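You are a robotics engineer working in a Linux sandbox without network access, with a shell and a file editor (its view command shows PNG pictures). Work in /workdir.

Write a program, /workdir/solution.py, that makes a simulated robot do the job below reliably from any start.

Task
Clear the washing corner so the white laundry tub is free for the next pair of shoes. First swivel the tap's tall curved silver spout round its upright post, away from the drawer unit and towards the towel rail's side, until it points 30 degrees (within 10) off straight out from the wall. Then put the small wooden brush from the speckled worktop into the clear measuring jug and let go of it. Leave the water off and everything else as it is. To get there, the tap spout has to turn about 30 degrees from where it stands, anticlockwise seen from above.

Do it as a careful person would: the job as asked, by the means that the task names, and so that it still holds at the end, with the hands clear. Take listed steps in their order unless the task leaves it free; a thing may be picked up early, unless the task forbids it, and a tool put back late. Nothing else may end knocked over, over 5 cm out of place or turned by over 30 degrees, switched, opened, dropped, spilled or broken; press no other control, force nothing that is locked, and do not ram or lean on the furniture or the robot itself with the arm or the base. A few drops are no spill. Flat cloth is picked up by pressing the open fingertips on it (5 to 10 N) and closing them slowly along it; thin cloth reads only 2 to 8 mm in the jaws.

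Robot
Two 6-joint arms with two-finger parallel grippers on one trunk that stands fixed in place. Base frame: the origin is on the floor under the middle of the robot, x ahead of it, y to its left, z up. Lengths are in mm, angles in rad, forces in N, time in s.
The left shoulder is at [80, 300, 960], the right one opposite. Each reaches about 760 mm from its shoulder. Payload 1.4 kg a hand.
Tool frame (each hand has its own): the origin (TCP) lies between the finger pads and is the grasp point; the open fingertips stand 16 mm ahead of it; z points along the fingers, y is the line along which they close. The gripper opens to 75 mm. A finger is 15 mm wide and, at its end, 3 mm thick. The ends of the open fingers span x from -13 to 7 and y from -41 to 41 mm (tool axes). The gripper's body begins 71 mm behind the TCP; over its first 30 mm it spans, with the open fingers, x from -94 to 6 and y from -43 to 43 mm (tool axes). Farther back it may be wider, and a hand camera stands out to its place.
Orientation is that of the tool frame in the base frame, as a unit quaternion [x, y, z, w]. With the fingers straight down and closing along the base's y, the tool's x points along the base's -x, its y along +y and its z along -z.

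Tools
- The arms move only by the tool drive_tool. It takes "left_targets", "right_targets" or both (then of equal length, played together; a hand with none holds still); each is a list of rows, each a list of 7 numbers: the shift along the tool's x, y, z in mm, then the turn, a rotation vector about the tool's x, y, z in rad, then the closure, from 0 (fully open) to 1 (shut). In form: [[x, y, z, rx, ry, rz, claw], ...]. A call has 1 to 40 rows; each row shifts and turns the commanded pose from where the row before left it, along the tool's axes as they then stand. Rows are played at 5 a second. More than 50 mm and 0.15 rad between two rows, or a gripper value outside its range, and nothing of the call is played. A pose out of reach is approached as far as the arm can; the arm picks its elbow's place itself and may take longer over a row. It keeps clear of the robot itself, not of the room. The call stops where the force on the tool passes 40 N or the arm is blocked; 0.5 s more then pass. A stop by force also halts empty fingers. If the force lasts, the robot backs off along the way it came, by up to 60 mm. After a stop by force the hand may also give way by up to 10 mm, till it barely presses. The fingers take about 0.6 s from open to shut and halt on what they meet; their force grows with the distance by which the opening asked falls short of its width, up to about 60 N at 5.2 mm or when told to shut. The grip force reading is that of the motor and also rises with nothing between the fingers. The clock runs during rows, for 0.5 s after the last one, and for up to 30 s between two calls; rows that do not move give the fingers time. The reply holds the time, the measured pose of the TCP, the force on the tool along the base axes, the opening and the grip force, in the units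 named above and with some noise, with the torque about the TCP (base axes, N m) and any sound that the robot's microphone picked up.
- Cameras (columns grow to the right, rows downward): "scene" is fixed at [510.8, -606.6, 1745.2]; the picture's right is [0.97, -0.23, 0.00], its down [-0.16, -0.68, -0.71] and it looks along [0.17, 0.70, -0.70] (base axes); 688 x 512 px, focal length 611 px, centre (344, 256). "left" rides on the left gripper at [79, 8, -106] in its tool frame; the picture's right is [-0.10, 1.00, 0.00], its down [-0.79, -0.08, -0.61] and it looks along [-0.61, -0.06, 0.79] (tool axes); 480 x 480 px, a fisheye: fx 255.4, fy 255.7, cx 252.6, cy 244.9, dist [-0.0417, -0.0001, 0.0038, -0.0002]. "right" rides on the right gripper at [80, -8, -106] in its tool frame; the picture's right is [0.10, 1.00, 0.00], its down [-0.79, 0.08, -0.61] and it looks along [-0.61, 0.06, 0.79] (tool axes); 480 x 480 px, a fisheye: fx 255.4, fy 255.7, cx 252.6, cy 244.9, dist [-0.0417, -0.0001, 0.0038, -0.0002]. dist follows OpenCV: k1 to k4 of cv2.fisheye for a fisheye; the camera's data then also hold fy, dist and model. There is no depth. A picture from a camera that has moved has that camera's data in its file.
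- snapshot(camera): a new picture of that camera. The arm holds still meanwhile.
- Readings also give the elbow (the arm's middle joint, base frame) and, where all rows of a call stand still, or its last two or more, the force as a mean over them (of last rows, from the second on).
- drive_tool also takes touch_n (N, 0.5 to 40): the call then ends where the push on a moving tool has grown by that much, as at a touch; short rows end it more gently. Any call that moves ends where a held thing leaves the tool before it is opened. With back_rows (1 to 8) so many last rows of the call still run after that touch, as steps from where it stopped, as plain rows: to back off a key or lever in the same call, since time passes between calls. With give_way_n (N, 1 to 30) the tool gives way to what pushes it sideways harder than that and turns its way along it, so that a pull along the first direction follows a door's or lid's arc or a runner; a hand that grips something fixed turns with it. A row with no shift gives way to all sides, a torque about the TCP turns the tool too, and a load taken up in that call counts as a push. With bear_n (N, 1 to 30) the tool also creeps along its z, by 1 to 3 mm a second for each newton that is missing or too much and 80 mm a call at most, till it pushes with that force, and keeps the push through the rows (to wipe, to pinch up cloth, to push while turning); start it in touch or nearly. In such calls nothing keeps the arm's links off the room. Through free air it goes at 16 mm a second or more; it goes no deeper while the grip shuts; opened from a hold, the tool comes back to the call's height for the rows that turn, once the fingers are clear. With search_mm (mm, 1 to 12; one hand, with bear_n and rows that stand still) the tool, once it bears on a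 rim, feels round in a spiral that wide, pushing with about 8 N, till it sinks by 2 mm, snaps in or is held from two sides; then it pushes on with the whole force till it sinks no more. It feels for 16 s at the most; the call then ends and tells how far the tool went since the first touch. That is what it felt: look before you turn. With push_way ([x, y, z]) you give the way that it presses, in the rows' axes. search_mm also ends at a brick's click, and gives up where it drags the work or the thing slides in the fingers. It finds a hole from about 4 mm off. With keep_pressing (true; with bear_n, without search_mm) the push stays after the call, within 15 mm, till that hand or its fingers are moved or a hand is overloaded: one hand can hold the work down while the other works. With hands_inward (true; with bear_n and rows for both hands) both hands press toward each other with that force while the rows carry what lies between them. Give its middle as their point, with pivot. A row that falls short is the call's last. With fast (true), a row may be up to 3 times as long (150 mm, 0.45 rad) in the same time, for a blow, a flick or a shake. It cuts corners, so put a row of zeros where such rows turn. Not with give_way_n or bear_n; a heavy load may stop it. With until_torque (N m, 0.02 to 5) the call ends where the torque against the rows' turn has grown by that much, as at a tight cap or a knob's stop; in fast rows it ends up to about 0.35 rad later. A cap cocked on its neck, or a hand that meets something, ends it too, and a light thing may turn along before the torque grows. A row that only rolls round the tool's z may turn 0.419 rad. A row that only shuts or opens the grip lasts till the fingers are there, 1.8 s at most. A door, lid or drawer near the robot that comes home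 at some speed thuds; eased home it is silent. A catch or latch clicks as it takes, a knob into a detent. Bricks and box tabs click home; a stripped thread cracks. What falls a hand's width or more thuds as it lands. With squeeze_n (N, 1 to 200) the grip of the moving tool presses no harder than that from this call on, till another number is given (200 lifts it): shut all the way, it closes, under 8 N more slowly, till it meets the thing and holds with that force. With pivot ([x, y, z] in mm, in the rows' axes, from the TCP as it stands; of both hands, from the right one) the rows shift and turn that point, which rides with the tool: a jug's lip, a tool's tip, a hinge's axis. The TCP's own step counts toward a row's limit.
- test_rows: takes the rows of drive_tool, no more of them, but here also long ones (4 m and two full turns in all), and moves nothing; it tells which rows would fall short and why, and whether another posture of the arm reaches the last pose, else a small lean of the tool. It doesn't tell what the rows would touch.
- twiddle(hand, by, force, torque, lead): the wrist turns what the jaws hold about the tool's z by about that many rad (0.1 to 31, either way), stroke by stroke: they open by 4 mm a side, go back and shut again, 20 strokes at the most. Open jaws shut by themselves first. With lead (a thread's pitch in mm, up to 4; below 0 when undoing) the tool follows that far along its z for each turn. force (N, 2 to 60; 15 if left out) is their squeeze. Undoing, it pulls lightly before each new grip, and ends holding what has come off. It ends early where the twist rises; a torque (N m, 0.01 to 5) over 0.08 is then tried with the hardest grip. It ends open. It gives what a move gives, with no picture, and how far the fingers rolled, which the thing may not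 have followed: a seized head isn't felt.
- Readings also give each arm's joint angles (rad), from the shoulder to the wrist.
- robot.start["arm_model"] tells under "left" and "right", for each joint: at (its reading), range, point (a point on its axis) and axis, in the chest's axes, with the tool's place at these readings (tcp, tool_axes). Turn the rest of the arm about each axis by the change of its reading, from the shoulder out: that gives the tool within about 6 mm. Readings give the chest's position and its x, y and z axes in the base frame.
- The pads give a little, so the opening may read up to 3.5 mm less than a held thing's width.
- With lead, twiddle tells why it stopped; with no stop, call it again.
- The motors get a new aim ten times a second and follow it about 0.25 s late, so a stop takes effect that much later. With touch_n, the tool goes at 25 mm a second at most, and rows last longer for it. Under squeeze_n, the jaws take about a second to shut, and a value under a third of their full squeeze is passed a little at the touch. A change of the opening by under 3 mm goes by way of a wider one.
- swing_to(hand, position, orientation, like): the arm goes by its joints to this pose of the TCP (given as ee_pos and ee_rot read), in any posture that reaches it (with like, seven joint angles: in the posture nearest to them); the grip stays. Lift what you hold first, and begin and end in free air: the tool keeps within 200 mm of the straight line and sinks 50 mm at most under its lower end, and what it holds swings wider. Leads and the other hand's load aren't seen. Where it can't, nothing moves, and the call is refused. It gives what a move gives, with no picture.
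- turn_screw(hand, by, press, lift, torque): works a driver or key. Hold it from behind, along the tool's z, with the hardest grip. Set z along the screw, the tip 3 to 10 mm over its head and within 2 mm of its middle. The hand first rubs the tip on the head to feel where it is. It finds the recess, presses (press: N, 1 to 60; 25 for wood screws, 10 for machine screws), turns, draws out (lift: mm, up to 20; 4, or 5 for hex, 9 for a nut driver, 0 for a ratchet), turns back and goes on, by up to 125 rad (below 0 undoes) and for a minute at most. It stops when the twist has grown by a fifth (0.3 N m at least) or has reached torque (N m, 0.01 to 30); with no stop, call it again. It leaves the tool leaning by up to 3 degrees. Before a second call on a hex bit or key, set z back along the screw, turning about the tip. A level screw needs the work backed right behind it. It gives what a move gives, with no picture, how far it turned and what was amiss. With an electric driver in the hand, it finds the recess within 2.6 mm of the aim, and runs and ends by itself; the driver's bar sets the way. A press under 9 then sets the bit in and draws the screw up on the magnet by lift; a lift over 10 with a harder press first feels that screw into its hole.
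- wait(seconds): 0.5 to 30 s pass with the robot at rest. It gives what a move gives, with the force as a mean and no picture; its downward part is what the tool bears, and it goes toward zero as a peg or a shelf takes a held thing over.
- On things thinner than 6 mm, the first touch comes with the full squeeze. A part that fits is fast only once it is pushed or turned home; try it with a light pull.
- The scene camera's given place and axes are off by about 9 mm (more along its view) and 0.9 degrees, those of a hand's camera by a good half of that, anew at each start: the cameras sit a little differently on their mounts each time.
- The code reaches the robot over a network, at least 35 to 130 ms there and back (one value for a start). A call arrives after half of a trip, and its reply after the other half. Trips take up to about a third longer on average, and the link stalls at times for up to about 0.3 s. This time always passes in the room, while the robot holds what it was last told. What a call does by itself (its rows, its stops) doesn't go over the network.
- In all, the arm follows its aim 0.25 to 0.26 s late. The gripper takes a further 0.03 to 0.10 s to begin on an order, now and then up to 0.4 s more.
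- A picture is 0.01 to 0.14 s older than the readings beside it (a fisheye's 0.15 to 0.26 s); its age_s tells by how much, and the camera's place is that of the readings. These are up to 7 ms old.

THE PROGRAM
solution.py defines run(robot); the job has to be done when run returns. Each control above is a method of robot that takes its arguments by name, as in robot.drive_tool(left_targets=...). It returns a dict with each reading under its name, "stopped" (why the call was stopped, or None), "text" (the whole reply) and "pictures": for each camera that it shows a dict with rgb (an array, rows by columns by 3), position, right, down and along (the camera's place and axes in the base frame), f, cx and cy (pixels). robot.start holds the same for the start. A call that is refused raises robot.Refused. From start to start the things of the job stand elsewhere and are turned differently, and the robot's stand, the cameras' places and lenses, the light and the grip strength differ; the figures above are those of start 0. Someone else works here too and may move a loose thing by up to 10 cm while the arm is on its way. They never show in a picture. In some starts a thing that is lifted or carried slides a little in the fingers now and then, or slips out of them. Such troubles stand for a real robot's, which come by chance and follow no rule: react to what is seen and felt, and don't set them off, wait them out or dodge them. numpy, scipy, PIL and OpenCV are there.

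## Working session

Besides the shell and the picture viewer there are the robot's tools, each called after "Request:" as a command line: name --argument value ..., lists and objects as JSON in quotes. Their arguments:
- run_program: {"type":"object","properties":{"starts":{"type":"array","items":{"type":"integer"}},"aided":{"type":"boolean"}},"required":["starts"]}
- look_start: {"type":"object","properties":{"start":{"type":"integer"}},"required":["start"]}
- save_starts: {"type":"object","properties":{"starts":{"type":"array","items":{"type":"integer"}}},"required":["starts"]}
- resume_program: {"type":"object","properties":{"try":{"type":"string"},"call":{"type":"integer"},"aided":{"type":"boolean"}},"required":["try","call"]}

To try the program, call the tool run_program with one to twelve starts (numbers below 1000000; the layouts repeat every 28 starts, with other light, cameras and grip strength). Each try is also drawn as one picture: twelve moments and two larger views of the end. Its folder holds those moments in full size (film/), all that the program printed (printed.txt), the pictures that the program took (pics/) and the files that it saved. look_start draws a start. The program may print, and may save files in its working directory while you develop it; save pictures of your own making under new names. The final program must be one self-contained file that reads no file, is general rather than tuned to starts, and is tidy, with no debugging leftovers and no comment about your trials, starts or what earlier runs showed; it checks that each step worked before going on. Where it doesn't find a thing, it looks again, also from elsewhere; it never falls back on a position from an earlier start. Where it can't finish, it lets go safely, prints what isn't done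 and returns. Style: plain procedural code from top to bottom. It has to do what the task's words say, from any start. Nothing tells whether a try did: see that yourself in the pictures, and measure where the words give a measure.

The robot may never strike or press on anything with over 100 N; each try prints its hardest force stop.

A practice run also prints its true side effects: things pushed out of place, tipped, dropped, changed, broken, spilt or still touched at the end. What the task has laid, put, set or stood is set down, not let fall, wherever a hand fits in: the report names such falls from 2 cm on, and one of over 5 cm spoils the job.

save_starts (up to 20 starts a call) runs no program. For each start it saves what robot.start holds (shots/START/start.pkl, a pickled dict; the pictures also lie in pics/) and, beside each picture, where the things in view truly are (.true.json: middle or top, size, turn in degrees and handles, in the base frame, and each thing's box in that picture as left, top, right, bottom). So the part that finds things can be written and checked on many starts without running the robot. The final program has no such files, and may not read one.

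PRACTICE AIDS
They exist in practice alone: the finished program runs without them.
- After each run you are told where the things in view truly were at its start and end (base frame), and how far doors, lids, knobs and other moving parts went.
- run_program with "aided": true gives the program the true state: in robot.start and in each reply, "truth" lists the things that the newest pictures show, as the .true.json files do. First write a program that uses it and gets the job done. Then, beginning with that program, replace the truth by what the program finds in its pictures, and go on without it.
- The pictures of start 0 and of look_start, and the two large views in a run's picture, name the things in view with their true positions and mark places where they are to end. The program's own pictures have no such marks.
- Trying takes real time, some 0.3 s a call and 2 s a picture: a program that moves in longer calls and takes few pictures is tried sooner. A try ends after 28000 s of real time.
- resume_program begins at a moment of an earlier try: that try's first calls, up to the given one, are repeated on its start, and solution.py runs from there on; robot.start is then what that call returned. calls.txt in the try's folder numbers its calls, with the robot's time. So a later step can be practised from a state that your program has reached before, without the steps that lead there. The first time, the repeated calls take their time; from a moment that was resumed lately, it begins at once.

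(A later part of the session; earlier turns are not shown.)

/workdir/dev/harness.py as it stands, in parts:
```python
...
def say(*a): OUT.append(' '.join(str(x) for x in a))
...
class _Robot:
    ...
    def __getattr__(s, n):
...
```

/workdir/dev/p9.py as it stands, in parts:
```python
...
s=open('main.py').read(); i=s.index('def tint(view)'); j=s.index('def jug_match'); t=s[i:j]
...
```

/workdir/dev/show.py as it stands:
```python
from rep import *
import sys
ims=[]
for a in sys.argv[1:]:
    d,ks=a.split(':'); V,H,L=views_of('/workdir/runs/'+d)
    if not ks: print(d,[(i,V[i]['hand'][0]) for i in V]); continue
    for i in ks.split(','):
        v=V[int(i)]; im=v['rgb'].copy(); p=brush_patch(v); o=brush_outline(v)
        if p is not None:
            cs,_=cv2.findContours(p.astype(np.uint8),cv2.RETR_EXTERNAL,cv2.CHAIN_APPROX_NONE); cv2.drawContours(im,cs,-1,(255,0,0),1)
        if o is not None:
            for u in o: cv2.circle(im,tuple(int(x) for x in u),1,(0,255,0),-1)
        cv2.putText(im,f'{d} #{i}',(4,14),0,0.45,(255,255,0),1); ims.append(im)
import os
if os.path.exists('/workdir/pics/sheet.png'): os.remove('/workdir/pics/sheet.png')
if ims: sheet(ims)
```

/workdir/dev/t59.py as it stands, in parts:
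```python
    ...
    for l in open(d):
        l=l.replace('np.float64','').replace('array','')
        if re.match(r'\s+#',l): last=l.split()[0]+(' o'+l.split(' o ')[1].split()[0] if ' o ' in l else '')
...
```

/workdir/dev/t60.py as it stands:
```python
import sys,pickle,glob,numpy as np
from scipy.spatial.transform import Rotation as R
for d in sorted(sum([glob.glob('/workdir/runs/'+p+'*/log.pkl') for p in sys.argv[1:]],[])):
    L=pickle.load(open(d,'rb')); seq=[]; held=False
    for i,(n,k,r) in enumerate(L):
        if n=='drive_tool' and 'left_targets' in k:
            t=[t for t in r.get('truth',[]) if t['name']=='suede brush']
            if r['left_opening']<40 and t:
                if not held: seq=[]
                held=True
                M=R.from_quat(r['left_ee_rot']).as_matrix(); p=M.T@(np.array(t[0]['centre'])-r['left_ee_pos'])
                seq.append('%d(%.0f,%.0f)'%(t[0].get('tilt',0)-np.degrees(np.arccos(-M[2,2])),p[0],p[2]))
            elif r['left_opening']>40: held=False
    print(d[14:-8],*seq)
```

```bash
cd /workdir; grep -n -B12 -A30 "TRUTH measuring jug \[6[12]" runs/022_start256/out.txt | sed 's/np.float64//; s/array//' | cut -c1-150 | head -60; grep -B6 -A3 "TRUTH measuring jug \[" runs/011_start60/out.txt | cut -c1-150 | sed -n 6,20p
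```

```text
93-find_jug 0.2s 3 250 [655.9 212.2 869.6] 13.4 err [ 0.1 -0.5 -0.4]
94-find_jug 0.0s 1 0 [655.9 214.2 869.6] 15.6 err [ 0.1  1.5 -0.4]
95-find_jug 0.0s 1 0 [660.9 214.2 867.6] 15.7 err [ 5.1  1.5 -2.4]
96-find_jug 0.0s 1 0 [653.9 209.2 868.6] 12.6 err [-1.9 -3.5 -1.4]
97-map_worktop 0.1s 466 65 869.6
98-   #56 95.8 r 2 [ 632. -133. 1148.] F [-7.  0. -5.] o 74.9 
99-   #57 snapshot {'camera': 'right'}
100-find_handle 0.0s 100 97.0
101-find_lying_brush 0.3s [528.2 164.7 886.5] -76 up 1.0 err (([ 0.2, -0.3,  1.5]), (0.3))
102-   #58 97.8 l 4 [ 470.  341. 1119.] F [-1. -1. -2.] o 60.1 
103-plan_pinch 0.1s [520.  196.4 885.5] z [  9. -36. -93.] x [ 23. -90.  37.] True
104-   #59 105.5 l 35 [518. 196. 952.] F [ 0. -0.  2.] o 60.1 
105:      TRUTH measuring jug [621.0, 277.0, 942.0] 97.0 0 None
106-   #60 snapshot {'camera': 'left'}
107-find_lying_brush 0.1s [528.4 165.7 885.4] -76 up 1.0 err (([0.4, 0.7, 0.4]), (0.3))
108-   #61 snapshot {'camera': 'right'}
109->> The jug may have been moved.
110-jug_moved 0.1s True
111-   #62 108.5 l 10 [ 517.  196. 1113.] F [-3. -1. -2.] o 60.1 
112:      TRUTH measuring jug [622.0, 277.0, 942.0] 97.0 0 None
113-   #63 113.1 l 20 [ 459.  198. 1118.] F [ 2.  1. -1.] o 60.1 
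114-   #64 snapshot {'camera': 'left'}
115-   #65 115.2 l 7 [ 474.   37. 1127.] F [-4.  2. -4.] o 60.1 
116-   #66 snapshot {'camera': 'left'}
117-   #67 118.2 l 11 [ 472.  342. 1120.] F [3. 1. 2.] o 60.1 
118-   #68 snapshot {'camera': 'left'}
119-brush_middle 0.1s [530.  165.  878.2]
120-find_jug 0.2s 3 250 [623.9 262.2 869.6] 14.8 err [ 0.1 -0.5 -0.4]
121-find_jug 0.0s 1 0 [624.9 262.2 867.6] 15.5 err [ 1.1 -0.5 -2.4]
122-find_jug 0.0s 1 0 [629.9 265.2 867.6] 14.7 err [ 6.1  2.5 -2.4]
123-find_jug 0.0s 1 0 [622.9 262.2 870.6] 15.0 err [-0.9 -0.5  0.6]
124-map_worktop 0.1s 466 67 869.6
125-   #69 119.8 r 2 [ 621. -132. 1136.] F [ 8. -0.  3.] o 74.9 
126-   #70 snapshot {'camera': 'right'}
127-find_handle 0.0s 92 97.0
128-find_lying_brush 0.3s [528.  164.4 887.1] -76 up 1.0 err (([-0. , -0.6,  2.1]), (0.3))
129-   #71 121.7 l 4 [ 472.  342. 1121.] F [4. 1. 2.] o 60.1 
130-plan_pinch 0.1s [518.7 193.4 891.1] z [ 18. -13. -98.] x [ 22. -96.  17.] True
131-   #72 129.3 l 35 [517. 189. 955.] F [0. 0. 1.] o 60.1 
132-   #73 snapshot {'camera': 'left'}
133-find_lying_brush 0.1s [529.1 167.  885.3] -76 up 1.0 err (([1.1, 2. , 0.3]), (0.4))
134-   #74 snapshot {'camera': 'right'}
135-jug_moved 0.1s False
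136-   #75 131.8 l 7 [518. 195. 917.] F [ 0. -0.  1.] o 60.1 
137-   #76 snapshot {'camera': 'left'}
138-confirm_brush 0.1s [529.1 166.8 885.1] -76 up 1.0 err (([1.1, 1.8, 0.1]), (0.5))
139-   #77 133.2 l 3 [518. 194. 901.] F [ 1. -0.  2.] o 60.1 
140-   #78 134.2 l 2 [518. 194. 894.] F [ 1. -0.  3.] o 60.1 
141-   #79 136.5 l 4 [518. 193. 892.] F [ 0. -0.  2.] o 34.0 
142-      TRUTH suede brush [528.0, 164.0, 886.0] 104.0 1 None
--
160-   #88 snapshot {'camera': 'right'}
161-jug_moved 0.1s False
162-   #89 156.4 l 4 [ 614.  266. 1120.] F [-7. -1. -3.] o 34.0 
163-      TRUTH suede brush [617.0, 262.0, 1080.0] -1.0 85 None
164-   #90 159.6 l 13 [ 628.  265. 1052.] F [-9.  1. -4.] o 34.0 
165-      TRUTH suede brush [621.0, 263.0, 1014.0] -3.0 70 None
166-   #91 162.2 l 10 [637. 265. 997.] F [-6.  0. -2.] o 34.0 
167-      TRUTH suede brush [623.0, 264.0, 962.0] -3.0 57 None
168-   #92 163.7 l 5 [641. 264. 976.] F [-5.  0. -2.] o 34.0 
--
   #28 47.8 r 13 [ 632. -142. 1146.] F [-12.   0.  -7.] o 74.9 
   #29 snapshot {'camera': 'right'}
find_lying_brush 0.3s [521.1 118.  884.3] -0 up 1.0 err (array([ 1.1, -2. , -0.7]), np.float64(-0.4))
   #30 50.1 l 4 [ 471.  341. 1119.] F [2. 0. 1.] o 60.2 
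plan_pinch 0.8s [504.2 120.4 889. ] z [ 77. -12. -63.] x [-64. -13. -75.] False
   #31 54.7 l 16 [504. 117. 945.] F [ 4. -1.  1.] o 60.2 
      TRUTH measuring jug [730.0, 179.0, 942.0] 96.0 0 None
   #32 snapshot {'camera': 'left'}
find_lying_brush 0.1s [520.6 119.7 889.4] -1 up 1.0 err (array([ 0.6, -0.3,  4.4]), np.float64(-1.3))
   #33 snapshot {'camera': 'right'}
--
   #89 154.8 l 7 [ 737.  162. 1039.] F [-0. -0. -0.] o 32.6 
      TRUTH suede brush [737.0, 160.0, 996.0] -11.0 81 None
   #90 156.2 l 4 [ 738.  161. 1017.] F [-3.  0. -0.] o 32.6 
```

```bash
cd /workdir/dev; cat > inject.py <<'E'


# ======== dev only: lets the brush fall once somewhere on the carry, to exercise the recovery
_Base = _Robot
class _Robot(_Base):
    def __init__(s, r):
        super().__init__(r)
        s.rng = np.random.default_rng(int(r.start['pictures']['scene']['rgb'].astype(np.int64).sum()))
        s.left = int(s.rng.integers(4, 70)); s.open = 75
    def drive_tool(s, **k):
        f = _Base.__getattr__(s, 'drive_tool'); rows = k.get('left_targets')
        if rows and rows[0][6] == 1 and 25 < s.open < 40 and s.left > 0 and 'squeeze_n' not in k:
            if len(rows) >= s.left:
                say('>> INJECT drop')
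                f(left_targets=rows[:s.left] + [[0] * 6 + [0.35]] * 2); s.left = 0
                out = dict(f(left_targets=[[0] * 6 + [1]] * 3)); out['stopped'] = 'injected slip'; s.open = out['left_opening']
                return out
            s.left -= len(rows)
        out = f(**k); s.open = out['left_opening']; return out
E
cat main.py harness.py inject.py > ../solution.py
```

```text
(no output)
```

Request:
run_program --starts '[264,265,266,267,268,269,270,271,272,273]' --aided true

```text
start 264: the program ran to its end; ended at 165 s after 94 calls; force stops 0; side effects: none; picture: runs/023_start264/film.png
truly, at the start (base frame, mm): tap spout middle [917.0, -300.0, 1130.0], turned to 0.0 degrees (shut 0.0, open 60.0); suede brush middle [526.0, 198.0, 885.0], turned 105.0 degrees; measuring jug middle [699.0, 83.0, 942.0], turned 135.0 degrees; kettle switch middle [623.0, 369.0, 908.0], turned to 0.0 degrees (shut 0.0, open 14.0); kettle base middle [679.0, 466.0, 881.0], turned -60.0 degrees; top drawer middle [692.0, 310.0, 744.0], slid to 0.0 (shut 0.0, open 445.0); kettle middle [695.0, 438.0, 984.0], turned -60.0 degrees; kettle lid middle [681.0, 463.0, 1085.0], turned to -0.0 degrees (shut 0.0, open 82.0); second drawer middle [692.0, 310.0, 609.0], slid to 0.0 (shut 0.0, open 445.0)
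truly, at the end (base frame, mm): tap spout middle [927.0, -338.0, 1130.0], turned to 29.6 degrees (shut 0.0, open 60.0); suede brush middle [691.0, 80.0, 922.0], turned 141.0 degrees; measuring jug middle [697.0, 83.0, 942.0], turned 135.0 degrees; kettle switch middle [590.0, 394.0, 908.0], turned to 0.0 degrees (shut 0.0, open 14.0); kettle middle [680.0, 436.0, 984.0], turned -79.0 degrees; kettle lid middle [675.0, 463.0, 1085.0], turned to -0.0 degrees (shut 0.0, open 82.0); kettle base middle [679.0, 466.0, 881.0], turned -60.0 degrees; top drawer middle [692.0, 310.0, 744.0], slid to 0.0 (shut 0.0, open 445.0)
truly, parts that move: tap spout turns from 0 (shut) to 60 (open) degrees: 0 at the start, 0 to 29.6 on the way, 29.6 at the end; kettle switch turns from 0 (shut) to 14 (open) degrees: 0 at the start, 0 to 0 on the way, 0 at the end; top drawer slides from 0 (shut) to 445 (open) mm: 0 at the start, 0 to 0 on the way, 0 at the end; kettle lid turns from 0 (shut) to 82 (open) degrees: -0 at the start, -0 to -0 on the way, -0 at the end; second drawer slides from 0 (shut) to 445 (open) mm: 0 at the start, 0 to 0 on the way, 0 at the end; hot tap turns from 0 (shut) to 85 (open) degrees: 0 at the start, 0 to 0 on the way, 0 at the end; cold tap turns from 0 (shut) to 85 (open) degrees: -0 at the start, -0 to -0 on the way, -0 at the end; third drawer slides from 0 (shut) to 445 (open) mm: 0 at the start, 0 to 0 on the way, 0 at the end
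The spout stands at -0 degrees.
The spout stands at 30 degrees.
The left hand stopped: injected slip
The brush is not in the jaws.
Done: the spout is turned and the brush is in the jug.

start 265: the program ran to its end; ended at 248 s after 146 calls; force stops 0; side effects: none; picture: runs/023_start265/film.png
truly, at the start (base frame, mm): tap spout middle [917.0, -300.0, 1130.0], turned to 0.0 degrees (shut 0.0, open 60.0); suede brush middle [520.0, 70.0, 885.0], turned -180.0 degrees; measuring jug middle [728.0, 104.0, 942.0], turned 92.0 degrees; kettle switch middle [623.0, 369.0, 908.0], turned to 0.0 degrees (shut 0.0, open 14.0); kettle base middle [679.0, 466.0, 881.0], turned -60.0 degrees; top drawer middle [692.0, 310.0, 744.0], slid to 0.0 (shut 0.0, open 445.0); kettle middle [695.0, 438.0, 984.0], turned -60.0 degrees; kettle lid middle [681.0, 463.0, 1085.0], turned to -0.0 degrees (shut 0.0, open 82.0); second drawer middle [692.0, 310.0, 609.0], slid to 0.0 (shut 0.0, open 445.0)
truly, at the end (base frame, mm): tap spout middle [927.0, -338.0, 1130.0], turned to 29.3 degrees (shut 0.0, open 60.0); suede brush middle [717.0, 104.0, 922.0], turned 120.0 degrees; measuring jug middle [730.0, 106.0, 942.0], turned 93.0 degrees; kettle switch middle [623.0, 369.0, 908.0], turned to 0.0 degrees (shut 0.0, open 14.0); kettle lid middle [681.0, 463.0, 1085.0], turned to -0.0 degrees (shut 0.0, open 82.0); kettle middle [695.0, 438.0, 984.0], turned -60.0 degrees; kettle base middle [679.0, 466.0, 881.0], turned -60.0 degrees; top drawer middle [692.0, 310.0, 744.0], slid to 0.0 (shut 0.0, open 445.0)
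truly, parts that move: tap spout turns from 0 (shut) to 60 (open) degrees: 0 at the start, 0 to 29.3 on the way, 29.3 at the end; kettle switch turns from 0 (shut) to 14 (open) degrees: 0 at the start, 0 to 0 on the way, 0 at the end; top drawer slides from 0 (shut) to 445 (open) mm: 0 at the start, 0 to 0 on the way, 0 at the end; kettle lid turns from 0 (shut) to 82 (open) degrees: -0 at the start, -0 to -0 on the way, -0 at the end; second drawer slides from 0 (shut) to 445 (open) mm: 0 at the start, 0 to 0 on the way, 0 at the end; hot tap turns from 0 (shut) to 85 (open) degrees: 0 at the start, 0 to 0 on the way, 0 at the end; cold tap turns from 0 (shut) to 85 (open) degrees: -0 at the start, -0 to -0 on the way, -0 at the end; third drawer slides from 0 (shut) to 445 (open) mm: 0 at the start, 0 to 0 on the way, 0 at the end
The spout stands at 0 degrees.
The spout stands at 31 degrees.
The left hand stopped: injected slip
The brush is not in the jaws.
Done: the spout is turned and the brush is in the jug.

start 266: the program ran to its end; ended at 217 s after 130 calls; force stops 0; side effects: none; picture: runs/023_start266/film.png
truly, at the start (base frame, mm): tap spout middle [917.0, -350.0, 1130.0], turned to 0.0 degrees (shut 0.0, open 60.0); suede brush middle [520.0, 20.0, 885.0], turned -180.0 degrees; measuring jug middle [691.0, 37.0, 942.0], turned -27.0 degrees; kettle switch middle [623.0, 319.0, 908.0], turned to 0.0 degrees (shut 0.0, open 14.0); kettle base middle [679.0, 416.0, 881.0], turned -60.0 degrees; kettle middle [695.0, 388.0, 984.0], turned -60.0 degrees; top drawer middle [692.0, 260.0, 744.0], slid to 0.0 (shut 0.0, open 445.0); kettle lid middle [681.0, 413.0, 1085.0], turned to -0.0 degrees (shut 0.0, open 82.0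); second drawer middle [692.0, 260.0, 609.0], slid to 0.0 (shut 0.0, open 445.0)
truly, at the end (base frame, mm): tap spout middle [927.0, -387.0, 1130.0], turned to 28.8 degrees (shut 0.0, open 60.0); suede brush middle [706.0, 110.0, 922.0], turned -150.0 degrees; measuring jug middle [699.0, 92.0, 942.0], turned -28.0 degrees; kettle switch middle [623.0, 319.0, 908.0], turned to 0.0 degrees (shut 0.0, open 14.0); kettle lid middle [681.0, 413.0, 1085.0], turned to -0.0 degrees (shut 0.0, open 82.0); kettle middle [695.0, 388.0, 984.0], turned -60.0 degrees; kettle base middle [679.0, 416.0, 881.0], turned -60.0 degrees; top drawer middle [692.0, 260.0, 744.0], slid to 0.0 (shut 0.0, open 445.0)
truly, parts that move: tap spout turns from 0 (shut) to 60 (open) degrees: 0 at the start, 0 to 28.8 on the way, 28.8 at the end; kettle switch turns from 0 (shut) to 14 (open) degrees: 0 at the start, 0 to 0 on the way, 0 at the end; top drawer slides from 0 (shut) to 445 (open) mm: 0 at the start, 0 to 0 on the way, 0 at the end; kettle lid turns from 0 (shut) to 82 (open) degrees: -0 at the start, -0 to -0 on the way, -0 at the end; second drawer slides from 0 (shut) to 445 (open) mm: 0 at the start, 0 to 0 on the way, 0 at the end; hot tap turns from 0 (shut) to 85 (open) degrees: 0 at the start, 0 to 0 on the way, 0 at the end; cold tap turns from 0 (shut) to 85 (open) degrees: -0 at the start, -0 to -0 on the way, -0 at the end
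The spout stands at 0 degrees.
The spout stands at 29 degrees.
The left hand stopped: injected slip
The brush is not in the jaws.
The jug may have been moved.
Done: the spout is turned and the brush is in the jug.

start 267: the program ran to its end; ended at 203 s after 115 calls; force stops 0; side effects: none; picture: runs/023_start267/film.png
truly, at the start (base frame, mm): tap spout middle [917.0, -300.0, 1130.0], turned to 0.0 degrees (shut 0.0, open 60.0); suede brush middle [520.0, 70.0, 885.0], turned -180.0 degrees; measuring jug middle [642.0, 200.0, 942.0], turned -12.0 degrees; kettle switch middle [623.0, 369.0, 908.0], turned to 0.0 degrees (shut 0.0, open 14.0); top drawer middle [692.0, 310.0, 744.0], slid to 0.0 (shut 0.0, open 445.0); kettle base middle [679.0, 466.0, 881.0], turned -60.0 degrees; kettle middle [695.0, 438.0, 984.0], turned -60.0 degrees; kettle lid middle [681.0, 463.0, 1085.0], turned to -0.0 degrees (shut 0.0, open 82.0); second drawer middle [692.0, 310.0, 609.0], slid to 0.0 (shut 0.0, open 445.0)
truly, at the end (base frame, mm): tap spout middle [928.0, -339.0, 1130.0], turned to 30.0 degrees (shut 0.0, open 60.0); suede brush middle [641.0, 204.0, 925.0], turned -4.0 degrees; measuring jug middle [642.0, 201.0, 942.0], turned -11.0 degrees; kettle switch middle [623.0, 369.0, 908.0], turned to 0.0 degrees (shut 0.0, open 14.0); kettle lid middle [681.0, 463.0, 1085.0], turned to -0.0 degrees (shut 0.0, open 82.0); kettle middle [695.0, 438.0, 984.0], turned -60.0 degrees; kettle base middle [679.0, 466.0, 881.0], turned -60.0 degrees; top drawer middle [692.0, 310.0, 744.0], slid to 0.0 (shut 0.0, open 445.0)
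truly, parts that move: tap spout turns from 0 (shut) to 60 (open) degrees: 0 at the start, 0 to 30 on the way, 30 at the end; kettle switch turns from 0 (shut) to 14 (open) degrees: 0 at the start, 0 to 0 on the way, 0 at the end; top drawer slides from 0 (shut) to 445 (open) mm: 0 at the start, 0 to 0 on the way, 0 at the end; kettle lid turns from 0 (shut) to 82 (open) degrees: -0 at the start, -0 to -0 on the way, -0 at the end; second drawer slides from 0 (shut) to 445 (open) mm: 0 at the start, 0 to 0 on the way, 0 at the end; hot tap turns from 0 (shut) to 85 (open) degrees: 0 at the start, 0 to 0 on the way, 0 at the end; cold tap turns from 0 (shut) to 85 (open) degrees: -0 at the start, -0 to -0 on the way, -0 at the end
The spout stands at 0 degrees.
The spout stands at 31 degrees.
The left hand stopped: injected slip
The brush is not in the jaws.
Done: the spout is turned and the brush is in the jug.

start 268: the program ran to its end; ended at 166 s after 94 calls; force stops 0; side effects: none; picture: runs/023_start268/film.png
truly, at the start (base frame, mm): tap spout middle [917.0, -300.0, 1130.0], turned to 0.0 degrees (shut 0.0, open 60.0); suede brush middle [520.0, 70.0, 885.0], turned -180.0 degrees; measuring jug middle [681.0, 190.0, 942.0], turned 107.0 degrees; kettle switch middle [623.0, 369.0, 908.0], turned to 0.0 degrees (shut 0.0, open 14.0); kettle base middle [679.0, 466.0, 881.0], turned -60.0 degrees; top drawer middle [692.0, 310.0, 744.0], slid to 0.0 (shut 0.0, open 445.0); kettle middle [695.0, 438.0, 984.0], turned -60.0 degrees; kettle lid middle [681.0, 463.0, 1085.0], turned to -0.0 degrees (shut 0.0, open 82.0); second drawer middle [692.0, 310.0, 609.0], slid to 0.0 (shut 0.0, open 445.0)
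truly, at the end (base frame, mm): tap spout middle [927.0, -337.0, 1130.0], turned to 28.5 degrees (shut 0.0, open 60.0); suede brush middle [670.0, 179.0, 918.0], turned 162.0 degrees; measuring jug middle [680.0, 190.0, 942.0], turned 107.0 degrees; kettle switch middle [623.0, 369.0, 908.0], turned to 0.0 degrees (shut 0.0, open 14.0); kettle lid middle [681.0, 463.0, 1085.0], turned to -0.0 degrees (shut 0.0, open 82.0); kettle middle [695.0, 438.0, 984.0], turned -60.0 degrees; kettle base middle [679.0, 466.0, 881.0], turned -60.0 degrees; top drawer middle [692.0, 310.0, 744.0], slid to 0.0 (shut 0.0, open 445.0)
truly, parts that move: tap spout turns from 0 (shut) to 60 (open) degrees: 0 at the start, 0 to 28.5 on the way, 28.5 at the end; kettle switch turns from 0 (shut) to 14 (open) degrees: 0 at the start, 0 to 0 on the way, 0 at the end; top drawer slides from 0 (shut) to 445 (open) mm: 0 at the start, 0 to 0 on the way, 0 at the end; kettle lid turns from 0 (shut) to 82 (open) degrees: -0 at the start, -0 to -0 on the way, -0 at the end; second drawer slides from 0 (shut) to 445 (open) mm: 0 at the start, 0 to 0 on the way, 0 at the end; hot tap turns from 0 (shut) to 85 (open) degrees: 0 at the start, 0 to 0 on the way, 0 at the end; cold tap turns from 0 (shut) to 85 (open) degrees: -0 at the start, -0 to -0 on the way, -0 at the end
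The spout stands at 0 degrees.
The spout stands at 28 degrees.
The left hand stopped: injected slip
Done: the spout is turned and the brush is in the jug.

start 269: the program ran to its end; ended at 152 s after 91 calls; force stops 0; side effects: suede brush on the floor; picture: runs/023_start269/film.png
truly, at the start (base frame, mm): tap spout middle [917.0, -300.0, 1130.0], turned to 0.0 degrees (shut 0.0, open 60.0); suede brush middle [539.0, 57.0, 885.0], turned -5.0 degrees; measuring jug middle [600.0, 197.0, 942.0], turned 29.0 degrees; kettle switch middle [623.0, 369.0, 908.0], turned to 0.0 degrees (shut 0.0, open 14.0); top drawer middle [692.0, 310.0, 744.0], slid to 0.0 (shut 0.0, open 445.0); kettle base middle [679.0, 466.0, 881.0], turned -60.0 degrees; kettle middle [695.0, 438.0, 984.0], turned -60.0 degrees; kettle lid middle [681.0, 463.0, 1085.0], turned to -0.0 degrees (shut 0.0, open 82.0); second drawer middle [692.0, 310.0, 609.0], slid to 0.0 (shut 0.0, open 445.0)
truly, at the end (base frame, mm): tap spout middle [928.0, -340.0, 1130.0], turned to 30.6 degrees (shut 0.0, open 60.0); suede brush middle [440.0, 7.0, 15.0], turned 147.0 degrees; measuring jug middle [573.0, 266.0, 942.0], turned 28.0 degrees; kettle switch middle [623.0, 369.0, 908.0], turned to 0.0 degrees (shut 0.0, open 14.0); kettle lid middle [681.0, 463.0, 1085.0], turned to -0.0 degrees (shut 0.0, open 82.0); kettle middle [695.0, 438.0, 984.0], turned -60.0 degrees; kettle base middle [679.0, 466.0, 881.0], turned -60.0 degrees; top drawer middle [692.0, 310.0, 744.0], slid to 0.0 (shut 0.0, open 445.0)
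truly, parts that move: tap spout turns from 0 (shut) to 60 (open) degrees: 0 at the start, 0 to 30.6 on the way, 30.6 at the end; kettle switch turns from 0 (shut) to 14 (open) degrees: 0 at the start, 0 to 0 on the way, 0 at the end; top drawer slides from 0 (shut) to 445 (open) mm: 0 at the start, 0 to 0 on the way, 0 at the end; kettle lid turns from 0 (shut) to 82 (open) degrees: -0 at the start, -0 to -0 on the way, -0 at the end; second drawer slides from 0 (shut) to 445 (open) mm: 0 at the start, 0 to 0 on the way, 0 at the end; hot tap turns from 0 (shut) to 85 (open) degrees: 0 at the start, 0 to 0 on the way, 0 at the end; cold tap turns from 0 (shut) to 85 (open) degrees: -0 at the start, -0 to -0 on the way, -0 at the end
The spout stands at 0 degrees.
The spout stands at 30 degrees.
The left hand stopped: injected slip
The brush is not in the jaws.
The brush and the jug are not both to be seen.
Not done: the brush is not in the jug.

start 270: the program ran to its end; ended at 358 s after 190 calls; force stops 0; side effects: none; picture: runs/023_start270/film.png
truly, at the start (base frame, mm): tap spout middle [917.0, -300.0, 1130.0], turned to 0.0 degrees (shut 0.0, open 60.0); suede brush middle [563.0, 40.0, 885.0], turned -4.0 degrees; measuring jug middle [555.0, 174.0, 942.0], turned 179.0 degrees; kettle switch middle [623.0, 369.0, 908.0], turned to 0.0 degrees (shut 0.0, open 14.0); kettle base middle [679.0, 466.0, 881.0], turned -60.0 degrees; top drawer middle [692.0, 310.0, 744.0], slid to 0.0 (shut 0.0, open 445.0); kettle middle [695.0, 438.0, 984.0], turned -60.0 degrees; kettle lid middle [681.0, 463.0, 1085.0], turned to -0.0 degrees (shut 0.0, open 82.0); second drawer middle [692.0, 310.0, 609.0], slid to 0.0 (shut 0.0,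 open 445.0)
truly, at the end (base frame, mm): tap spout middle [927.0, -338.0, 1130.0], turned to 29.1 degrees (shut 0.0, open 60.0); suede brush middle [582.0, 164.0, 925.0], turned -33.0 degrees; measuring jug middle [556.0, 174.0, 942.0], turned 179.0 degrees; kettle switch middle [623.0, 369.0, 908.0], turned to 0.0 degrees (shut 0.0, open 14.0); kettle lid middle [681.0, 463.0, 1085.0], turned to -0.0 degrees (shut 0.0, open 82.0); kettle middle [695.0, 438.0, 984.0], turned -60.0 degrees; kettle base middle [679.0, 466.0, 881.0], turned -60.0 degrees; top drawer middle [692.0, 310.0, 744.0], slid to 0.0 (shut 0.0, open 445.0)
truly, parts that move: tap spout turns from 0 (shut) to 60 (open) degrees: 0 at the start, 0 to 29.1 on the way, 29.1 at the end; kettle switch turns from 0 (shut) to 14 (open) degrees: 0 at the start, 0 to 0 on the way, 0 at the end; top drawer slides from 0 (shut) to 445 (open) mm: 0 at the start, 0 to 0 on the way, 0 at the end; kettle lid turns from 0 (shut) to 82 (open) degrees: -0 at the start, -0 to -0 on the way, -0 at the end; second drawer slides from 0 (shut) to 445 (open) mm: 0 at the start, 0 to 0 on the way, 0 at the end; hot tap turns from 0 (shut) to 85 (open) degrees: 0 at the start, 0 to 0 on the way, 0 at the end; cold tap turns from 0 (shut) to 85 (open) degrees: -0 at the start, -0 to -0 on the way, -0 at the end; third drawer slides from 0 (shut) to 445 (open) mm: 0 at the start, 0 to 0 on the way, 0 at the end
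The spout stands at -0 degrees.
The spout stands at 30 degrees.
The jug may have been moved.
The jug may have been moved.
The jug may have been moved.
The left hand stopped: injected slip
The brush is not in the jaws.
Done: the spout is turned and the brush is in the jug.

start 271: the program ran to its end; ended at 210 s after 117 calls; force stops 0; side effects: none; picture: runs/023_start271/film.png
truly, at the start (base frame, mm): tap spout middle [917.0, -300.0, 1130.0], turned to 0.0 degrees (shut 0.0, open 60.0); suede brush middle [508.0, 203.0, 885.0], turned -40.0 degrees; measuring jug middle [679.0, 190.0, 942.0], turned -7.0 degrees; kettle switch middle [623.0, 369.0, 908.0], turned to 0.0 degrees (shut 0.0, open 14.0); top drawer middle [692.0, 310.0, 744.0], slid to 0.0 (shut 0.0, open 445.0); kettle base middle [679.0, 466.0, 881.0], turned -60.0 degrees; kettle middle [695.0, 438.0, 984.0], turned -60.0 degrees; kettle lid middle [681.0, 463.0, 1085.0], turned to -0.0 degrees (shut 0.0, open 82.0); second drawer middle [692.0, 310.0, 609.0], slid to 0.0 (shut 0.0, open 445.0)
truly, at the end (base frame, mm): tap spout middle [927.0, -338.0, 1130.0], turned to 29.0 degrees (shut 0.0, open 60.0); suede brush middle [646.0, 198.0, 918.0], turned -19.0 degrees; measuring jug middle [676.0, 190.0, 942.0], turned -9.0 degrees; kettle switch middle [623.0, 369.0, 908.0], turned to 0.0 degrees (shut 0.0, open 14.0); kettle lid middle [681.0, 463.0, 1085.0], turned to -0.0 degrees (shut 0.0, open 82.0); kettle middle [695.0, 438.0, 984.0], turned -60.0 degrees; kettle base middle [679.0, 466.0, 881.0], turned -60.0 degrees; top drawer middle [692.0, 310.0, 744.0], slid to 0.0 (shut 0.0, open 445.0)
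truly, parts that move: tap spout turns from 0 (shut) to 60 (open) degrees: 0 at the start, 0 to 29 on the way, 29 at the end; kettle switch turns from 0 (shut) to 14 (open) degrees: 0 at the start, 0 to 0 on the way, 0 at the end; top drawer slides from 0 (shut) to 445 (open) mm: 0 at the start, 0 to 0 on the way, 0 at the end; kettle lid turns from 0 (shut) to 82 (open) degrees: -0 at the start, -0 to -0 on the way, -0 at the end; second drawer slides from 0 (shut) to 445 (open) mm: 0 at the start, 0 to 0 on the way, 0 at the end; hot tap turns from 0 (shut) to 85 (open) degrees: 0 at the start, 0 to 0 on the way, 0 at the end; cold tap turns from 0 (shut) to 85 (open) degrees: -0 at the start, -0 to -0 on the way, -0 at the end; third drawer slides from 0 (shut) to 445 (open) mm: 0 at the start, 0 to 0 on the way, 0 at the end
The spout stands at 0 degrees.
The spout stands at 30 degrees.
The left hand stopped: injected slip
Done: the spout is turned and the brush is in the jug.

start 272: the program ran to its end; ended at 163 s after 93 calls; force stops 0; side effects: none; picture: runs/023_start272/film.png
truly, at the start (base frame, mm): tap spout middle [917.0, -250.0, 1130.0], turned to 0.0 degrees (shut 0.0, open 60.0); suede brush middle [559.0, 209.0, 885.0], turned -38.0 degrees; measuring jug middle [689.0, 212.0, 942.0], turned 85.0 degrees; kettle switch middle [623.0, 419.0, 908.0], turned to 0.0 degrees (shut 0.0, open 14.0); top drawer middle [692.0, 360.0, 744.0], slid to 0.0 (shut 0.0, open 445.0); kettle base middle [679.0, 516.0, 881.0], turned -60.0 degrees; kettle middle [695.0, 488.0, 984.0], turned -60.0 degrees; kettle lid middle [681.0, 513.0, 1085.0], turned to -0.0 degrees (shut 0.0, open 82.0); second drawer middle [692.0, 360.0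, 609.0], slid to 0.0 (shut 0.0, open 445.0)
truly, at the end (base frame, mm): tap spout middle [928.0, -289.0, 1130.0], turned to 30.0 degrees (shut 0.0, open 60.0); suede brush middle [664.0, 206.0, 923.0], turned -12.0 degrees; measuring jug middle [689.0, 212.0, 942.0], turned 85.0 degrees; kettle switch middle [623.0, 419.0, 908.0], turned to 0.0 degrees (shut 0.0, open 14.0); kettle lid middle [681.0, 513.0, 1085.0], turned to -0.0 degrees (shut 0.0, open 82.0); kettle middle [695.0, 488.0, 984.0], turned -60.0 degrees; kettle base middle [679.0, 516.0, 881.0], turned -60.0 degrees; top drawer middle [692.0, 360.0, 744.0], slid to 0.0 (shut 0.0, open 445.0)
truly, parts that move: tap spout turns from 0 (shut) to 60 (open) degrees: 0 at the start, 0 to 30 on the way, 30 at the end; kettle switch turns from 0 (shut) to 14 (open) degrees: 0 at the start, 0 to 0 on the way, 0 at the end; top drawer slides from 0 (shut) to 445 (open) mm: 0 at the start, 0 to 0 on the way, 0 at the end; kettle lid turns from 0 (shut) to 82 (open) degrees: -0 at the start, -0 to -0 on the way, -0 at the end; second drawer slides from 0 (shut) to 445 (open) mm: 0 at the start, 0 to 0 on the way, 0 at the end; hot tap turns from 0 (shut) to 85 (open) degrees: 0 at the start, 0 to 0 on the way, 0 at the end; cold tap turns from 0 (shut) to 85 (open) degrees: -0 at the start, -0 to -0 on the way, -0 at the end
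The spout stands at 0 degrees.
The spout stands at 26 degrees.
The left hand stopped: injected slip
Done: the spout is turned and the brush is in the jug.

start 273: the program ran to its end; ended at 236 s after 136 calls; force stops 0; side effects: none; picture: runs/023_start273/film.png
truly, at the start (base frame, mm): tap spout middle [917.0, -250.0, 1130.0], turned to 0.0 degrees (shut 0.0, open 60.0); suede brush middle [503.0, 182.0, 885.0], turned -90.0 degrees; measuring jug middle [680.0, 238.0, 942.0], turned -178.0 degrees; kettle switch middle [623.0, 419.0, 908.0], turned to 0.0 degrees (shut 0.0, open 14.0); top drawer middle [692.0, 360.0, 744.0], slid to 0.0 (shut 0.0, open 445.0); kettle base middle [679.0, 516.0, 881.0], turned -60.0 degrees; kettle middle [695.0, 488.0, 984.0], turned -60.0 degrees; kettle lid middle [681.0, 513.0, 1085.0], turned to -0.0 degrees (shut 0.0, open 82.0); second drawer middle [692.0, 360.0, 609.0], slid to 0.0 (shut 0.0, open 445.0)
truly, at the end (base frame, mm): tap spout middle [923.0, -281.0, 1130.0], turned to 23.1 degrees (shut 0.0, open 60.0); suede brush middle [685.0, 216.0, 922.0], turned -123.0 degrees; measuring jug middle [681.0, 236.0, 942.0], turned -177.0 degrees; kettle switch middle [623.0, 419.0, 908.0], turned to 0.0 degrees (shut 0.0, open 14.0); kettle lid middle [681.0, 513.0, 1085.0], turned to -0.0 degrees (shut 0.0, open 82.0); kettle middle [695.0, 488.0, 984.0], turned -60.0 degrees; kettle base middle [679.0, 516.0, 881.0], turned -60.0 degrees; top drawer middle [692.0, 360.0, 744.0], slid to 0.0 (shut 0.0, open 445.0)
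truly, parts that move: tap spout turns from 0 (shut) to 60 (open) degrees: 0 at the start, 0 to 23.1 on the way, 23.1 at the end; kettle switch turns from 0 (shut) to 14 (open) degrees: 0 at the start, 0 to 0 on the way, 0 at the end; top drawer slides from 0 (shut) to 445 (open) mm: 0 at the start, 0 to 0 on the way, 0 at the end; kettle lid turns from 0 (shut) to 82 (open) degrees: -0 at the start, -0 to -0 on the way, -0 at the end; second drawer slides from 0 (shut) to 445 (open) mm: 0 at the start, 0 to 0 on the way, 0 at the end; hot tap turns from 0 (shut) to 85 (open) degrees: 0 at the start, 0 to 0 on the way, 0 at the end; cold tap turns from 0 (shut) to 85 (open) degrees: -0 at the start, -0 to -0 on the way, -0 at the end
The spout stands at 0 degrees.
The spout stands at 22 degrees.
The spout stands at 23 degrees.
The left hand stopped: injected slip
The brush is not in the jaws.
Done: the spout is turned and the brush is in the jug.
```

```bash
cd /workdir; f(){ sed 's/np.float64//; s/array//; s/  */ /g' | cut -c1-140; }; grep -A32 "INJECT" runs/023_start264/out.txt | grep -v "find_jug 0.0s 1 0\|snapshot" | f; grep -B4 -A4 "TRUTH kettle \[" runs/023_start264/out.txt | f | head -40; echo; grep -B14 -A8 "INJECT" runs/023_start269/out.txt | f;  grep -B2 "TRUTH meas" runs/023_start269/out.txt runs/023_start266/out.txt -h | f
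```

```text
>> INJECT drop
 #45 80.5 l 23 [ 524. 192. 1119.] F [-2. 1. -1.] o 49.0 ('heard', 'thud')
 TRUTH suede brush [649.0, 318.0, 888.0] -122.0 99 None
 #46 83.5 l 3 [ 526. 192. 1118.] F [-2. 0. -2.] o 0.0 
 TRUTH suede brush [648.0, 319.0, 887.0] -121.0 90 None
>> The left hand stopped: injected slip
 #47 wait {'seconds': 1}
find_jug 0.0s 1 130 [711.9 68.2 867.7] 12.8 err [ 2.7 -4.6 -2.3]
>> The brush is not in the jaws.
check_grip 0.1s False
 #50 87.4 l 4 [ 526. 192. 1118.] F [-2. -0. -1.] o 60.3 
 #51 88.9 l 4 [ 528. 190. 1102.] F [11. -0. 7.] o 60.3 
 #52 92.3 l 14 [ 462. 195. 1121.] F [ 3. -1. 1.] o 60.3 
 #54 94.6 l 7 [ 469. 33. 1134.] F [-1. 2. -0.] o 60.3 
 #56 97.8 l 12 [ 476. 341. 1122.] F [6. 1. 4.] o 60.3 
brush_middle 0.1s [653.9 320.3 884.2]
find_jug 0.2s 3 250 [716.9 71.2 868.7] 10.2 err [ 7.7 -1.6 -1.3]
map_worktop 0.1s 472 13 866.2
 #58 99.6 r 2 [ 640. -185. 1137.] F [-0. 0. -0.] o 75.1 
find_handle 0.0s 84 135.0
find_lying_brush 0.3s [647.5 321.1 894.7] 64 up 1.0 err (([-0.5, 2.1, 7.7]), (5.0))
 #60 101.6 l 4 [ 476. 341. 1122.] F [4. 0. 3.] o 60.3 
plan_pinch 0.1s [632.4 292. 892.1] z [ 22. 31. -92.] x [38. 85. 37.] True
 #61 108.0 l 28 [633. 275. 960.] F [-13. 3. -4.] o 60.3 
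 #72 127.8 l 40 [ 588. 110. 1129.] F [ 6. -2. 3.] o 30.2 
 TRUTH suede brush [584.0, 119.0, 1079.0] -20.0 90 None
 TRUTH kettle switch [590.0, 394.0, 908.0] None None 0.0
 TRUTH kettle lid [675.0, 463.0, 1085.0] None None -0.0
 TRUTH kettle [680.0, 436.0, 984.0] -79.0 0 None
 #73 128.6 l 1 [ 588. 110. 1129.] F [ 7. -3. 3.] o 30.2 
 #74 snapshot {'camera': 'right'}
 #75 snapshot {'camera': 'left'}
find_jug 0.0s 1 130 [712.9 68.2 871.2] 10.9 err [ 3.7 -4.6 1.2]

 #62 snapshot {'camera': 'right'}
jug_moved 0.1s False
 #63 107.6 l 7 [504. 89. 892.] F [ 5. -5. -0.] o 60.2 
 #64 snapshot {'camera': 'left'}
confirm_brush 0.1s [529.6 113.6 885.6] -127 up 1.0 err (([-1.4, 1.6, 0.6]), (-0.2))
 #65 108.9 l 2 [506. 88. 895.] F [-2. 1. -2.] o 60.2 
 #66 110.1 l 3 [509. 87. 892.] F [ 2. -3. 2.] o 60.2 
 #67 111.3 l 3 [508. 87. 886.] F [ 5. -5. 4.] o 60.2 
 #68 114.1 l 4 [505. 90. 885.] F [-3. 2. 1.] o 33.1 
 TRUTH suede brush [529.0, 114.0, 885.0] 50.0 0 None
 #69 115.7 l 5 [503. 90. 908.] F [-4. 4. -2.] o 33.1 
 TRUTH suede brush [528.0, 115.0, 908.0] 50.0 1 None
 #70 snapshot {'camera': 'left'}
check_grip 0.1s [32. 1.1 15.4] t 28 world err [-1.1 2. -0.5] offs [ 0.7 0.1 0.1 1.3 1.7 -1. ]
>> INJECT drop
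 #71 121.6 l 23 [ 516. 146. 1116.] F [ 1. -1. -0.] o 49.1 ('heard', 'thud')
 TRUTH suede brush [225.0, 207.0, 283.0] 178.0 119 None
 #72 124.6 l 3 [ 517. 146. 1119.] F [ 1. -2. -1.] o 0.0 ('heard', 'thud, thud')
 TRUTH suede brush [440.0, 7.0, 15.0] 147.0 180 None
>> The left hand stopped: injected slip
 #73 wait {'seconds': 1}
 #74 snapshot {'camera': 'right'}
 #75 snapshot {'camera': 'left'}
 TRUTH suede brush [539.0, 57.0, 885.0] -5.0 0 None
 TRUTH measuring jug [600.0, 197.0, 942.0] 29.0 0 None
--
 #4 7.3 l 6 [ 399. 299. 1031.] F [-0. -0. -2.] o 75.0 
 #5 10.3 l 12 [ 478. 299. 1163.] F [ 3. -2. 4.] o 75.0 
 TRUTH measuring jug [573.0, 266.0, 942.0] 28.0 0 None
--
 TRUTH suede brush [520.0, 20.0, 885.0] -180.0 0 None
 TRUTH measuring jug [691.0, 37.0, 942.0] -27.0 0 None
--
plan_pinch 0.1s [549.6 89.6 895.4] z [ 21. -5. -98.] x [37. 93. 3.] True
 #86 144.0 l 25 [552. 84. 960.] F [-6. 2. -1.] o 59.8 
 TRUTH measuring jug [698.0, 91.0, 942.0] -28.0 0 None
--
 #119 196.6 l 4 [ 706. 97. 1009.] F [1. 0. 2.] o 48.0 
 TRUTH suede brush [706.0, 110.0, 922.0] -150.0 108 None
 TRUTH measuring jug [699.0, 92.0, 942.0] -28.0 0 None
```

```bash
cd /workdir/dev; python t60.py 008 009 010 011 012 013_start8 019 | cut -c1-170; python show.py 023_start264:53,62,65,71
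```

```text
008_start0 -24(33,20) -21(33,21) 20(37,17) 21(38,17) 22(39,17) 21(39,17) 21(39,17) 21(38,17) 21(39,18)
009_start10 -22(33,14) -20(32,15) 21(33,13) 24(34,13) 23(33,13) 23(34,13) 23(34,14) 24(34,13) 23(34,13)
009_start18 -22(37,26) -21(37,26) 16(48,28) 17(52,27) 17(55,28) 17(54,28) 16(52,26) 17(49,26) 16(48,25)
009_start2 -21(29,14) -20(32,15) 20(32,12) 22(32,12) 21(31,11) 21(31,11) 22(31,11) 21(32,12) 22(31,11) 21(32,12) 21(31,11) 6(30,14) 20(30,14) 20(29,14) 15(30,12)
009_start7 -11(32,11) -11(32,12) 15(31,5) 15(30,5) 15(28,3) 14(31,6) 14(27,4) 14(30,5) 14(27,3) 14(31,6) 15(27,4) 13(32,10) 6(31,7) 1(30,3) -4(29,0)
010_start18 -30(3,19) -30(5,20) -26(0,18) -26(0,17) -26(-0,17) -26(0,17) -26(0,17)
010_start2 -22(32,13) -21(31,14) 22(33,14) 23(34,13) 24(32,13) 23(33,13) 24(33,14) 23(34,14) 24(34,14)
010_start3 -21(35,17) -21(33,17) 21(36,16) 21(37,17) 21(38,16) 21(37,17) 21(37,17) 21(37,17) 21(37,17)
010_start7 -23(33,15) -20(33,16) 22(32,12) 23(31,12) 23(29,11) 23(30,10) 23(30,11) 23(31,11) 23(31,11)
011_start18 -14(33,16) -12(34,18) 0(50,18) 0(60,19) 1(59,19) 1(53,18) 0(49,17) 0(48,17)
011_start57 159(40,16) 159(40,17) 61(38,20) 46(38,21) 31(195,143)
011_start60 -16(29,15) -16(29,16) 14(37,17) 14(37,17) 14(41,18) 14(40,17) 14(39,17) 13(39,17) 14(38,17)
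011_start61 -22(35,17) -22(35,18) 21(36,18) 21(37,19) 21(40,19) 21(37,19) 21(40,20) 21(39,19) 21(39,19) 22(39,19) 22(38,19)
011_start62 -24(30,26) -23(30,28) 18(38,23) 19(41,23) 19(44,24) 18(47,23) 19(44,24) 19(45,22) 19(44,23)
011_start64 -23(36,22) -21(36,22) 20(42,22) 20(41,22) 20(44,22) 20(44,23) 20(44,23) 20(44,23) 20(43,23)
011_start65 -45(-11,8) -42(-11,9) -44(-7,18) -44(-7,18) -44(-7,18) -45(-7,18)
011_start66 -21(31,13) -20(29,13) 21(31,12) 23(31,12) 23(31,11) 22(30,11) 23(31,11) 23(31,12) 23(32,12)
012_start57 -22(27,16) -21(26,17) 24(27,12) 25(26,12) 25(25,10) 25(24,10) 24(25,10) 25(25,11) 24(26,10)
012_start65 -24(27,18) -23(28,18) 22(29,12) 22(30,13) 22(30,13) 22(29,12) 22(30,12) 23(30,13) 22(29,13)
012_start67 -22(31,11) -19(31,12) 22(30,11) 24(28,10) 24(27,9) 24(26,9) 24(27,10) 24(28,9) 24(28,9)
012_start68 -23(26,15) -20(25,16) 17(39,19) 19(45,20) 19(52,20) 19(52,20) 19(52,20) 19(51,21) 19(51,21)
012_start69 -22(32,11) -20(32,13) 24(31,12) 24(30,12) 24(29,12) 24(29,11) 24(29,11) 24(30,12) 24(30,11)
012_start70 -21(27,11) -20(27,11) 23(26,9) 23(26,9) 23(25,10) 23(25,10) 23(26,10) 23(27,10) 23(27,10)
013_start80 -2(28,4) -2(29,4) 0(33,4) 0(37,5) 0(36,4) 0(34,4) 0(33,5) 0(33,4)
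013_start81 -26(28,26) -23(27,27) 18(39,19) 20(39,18) 19(43,19) 19(43,19) 20(42,19) 20(42,19) 19(41,18)
013_start82 -21(22,6) -20(22,8) 24(26,5) 26(26,5) 26(21,-0) 26(21,-1) 26(23,0) 26(27,-0) 25(27,0)
013_start83 -19(28,17) -21(27,19) 20(31,15) 20(31,16) 21(35,16) 20(33,16) 21(32,16) 20(32,16) 20(32,15)
019_start105 -23(29,13) -22(30,15) 25(27,6) 25(27,6) 25(22,2) 25(23,2) 25(24,2) 25(25,4) 25(25,4)
019_start77 -23(28,13) -21(27,14) 26(25,6) 26(25,5) 25(21,2) 25(21,2) 25(22,3) 25(22,3) 25(23,4)
019_start78 -21(28,10) -19(28,11) 22(29,11) 24(28,11) 24(27,9) 23(26,9) 23(27,9) 24(28,10) 24(27,10)
019_start91 -23(28,14) -22(28,14) 24(28,13) 26(26,12) 25(25,12) 26(24,11) 26(24,11) 26(25,11) 25(26,12)
```

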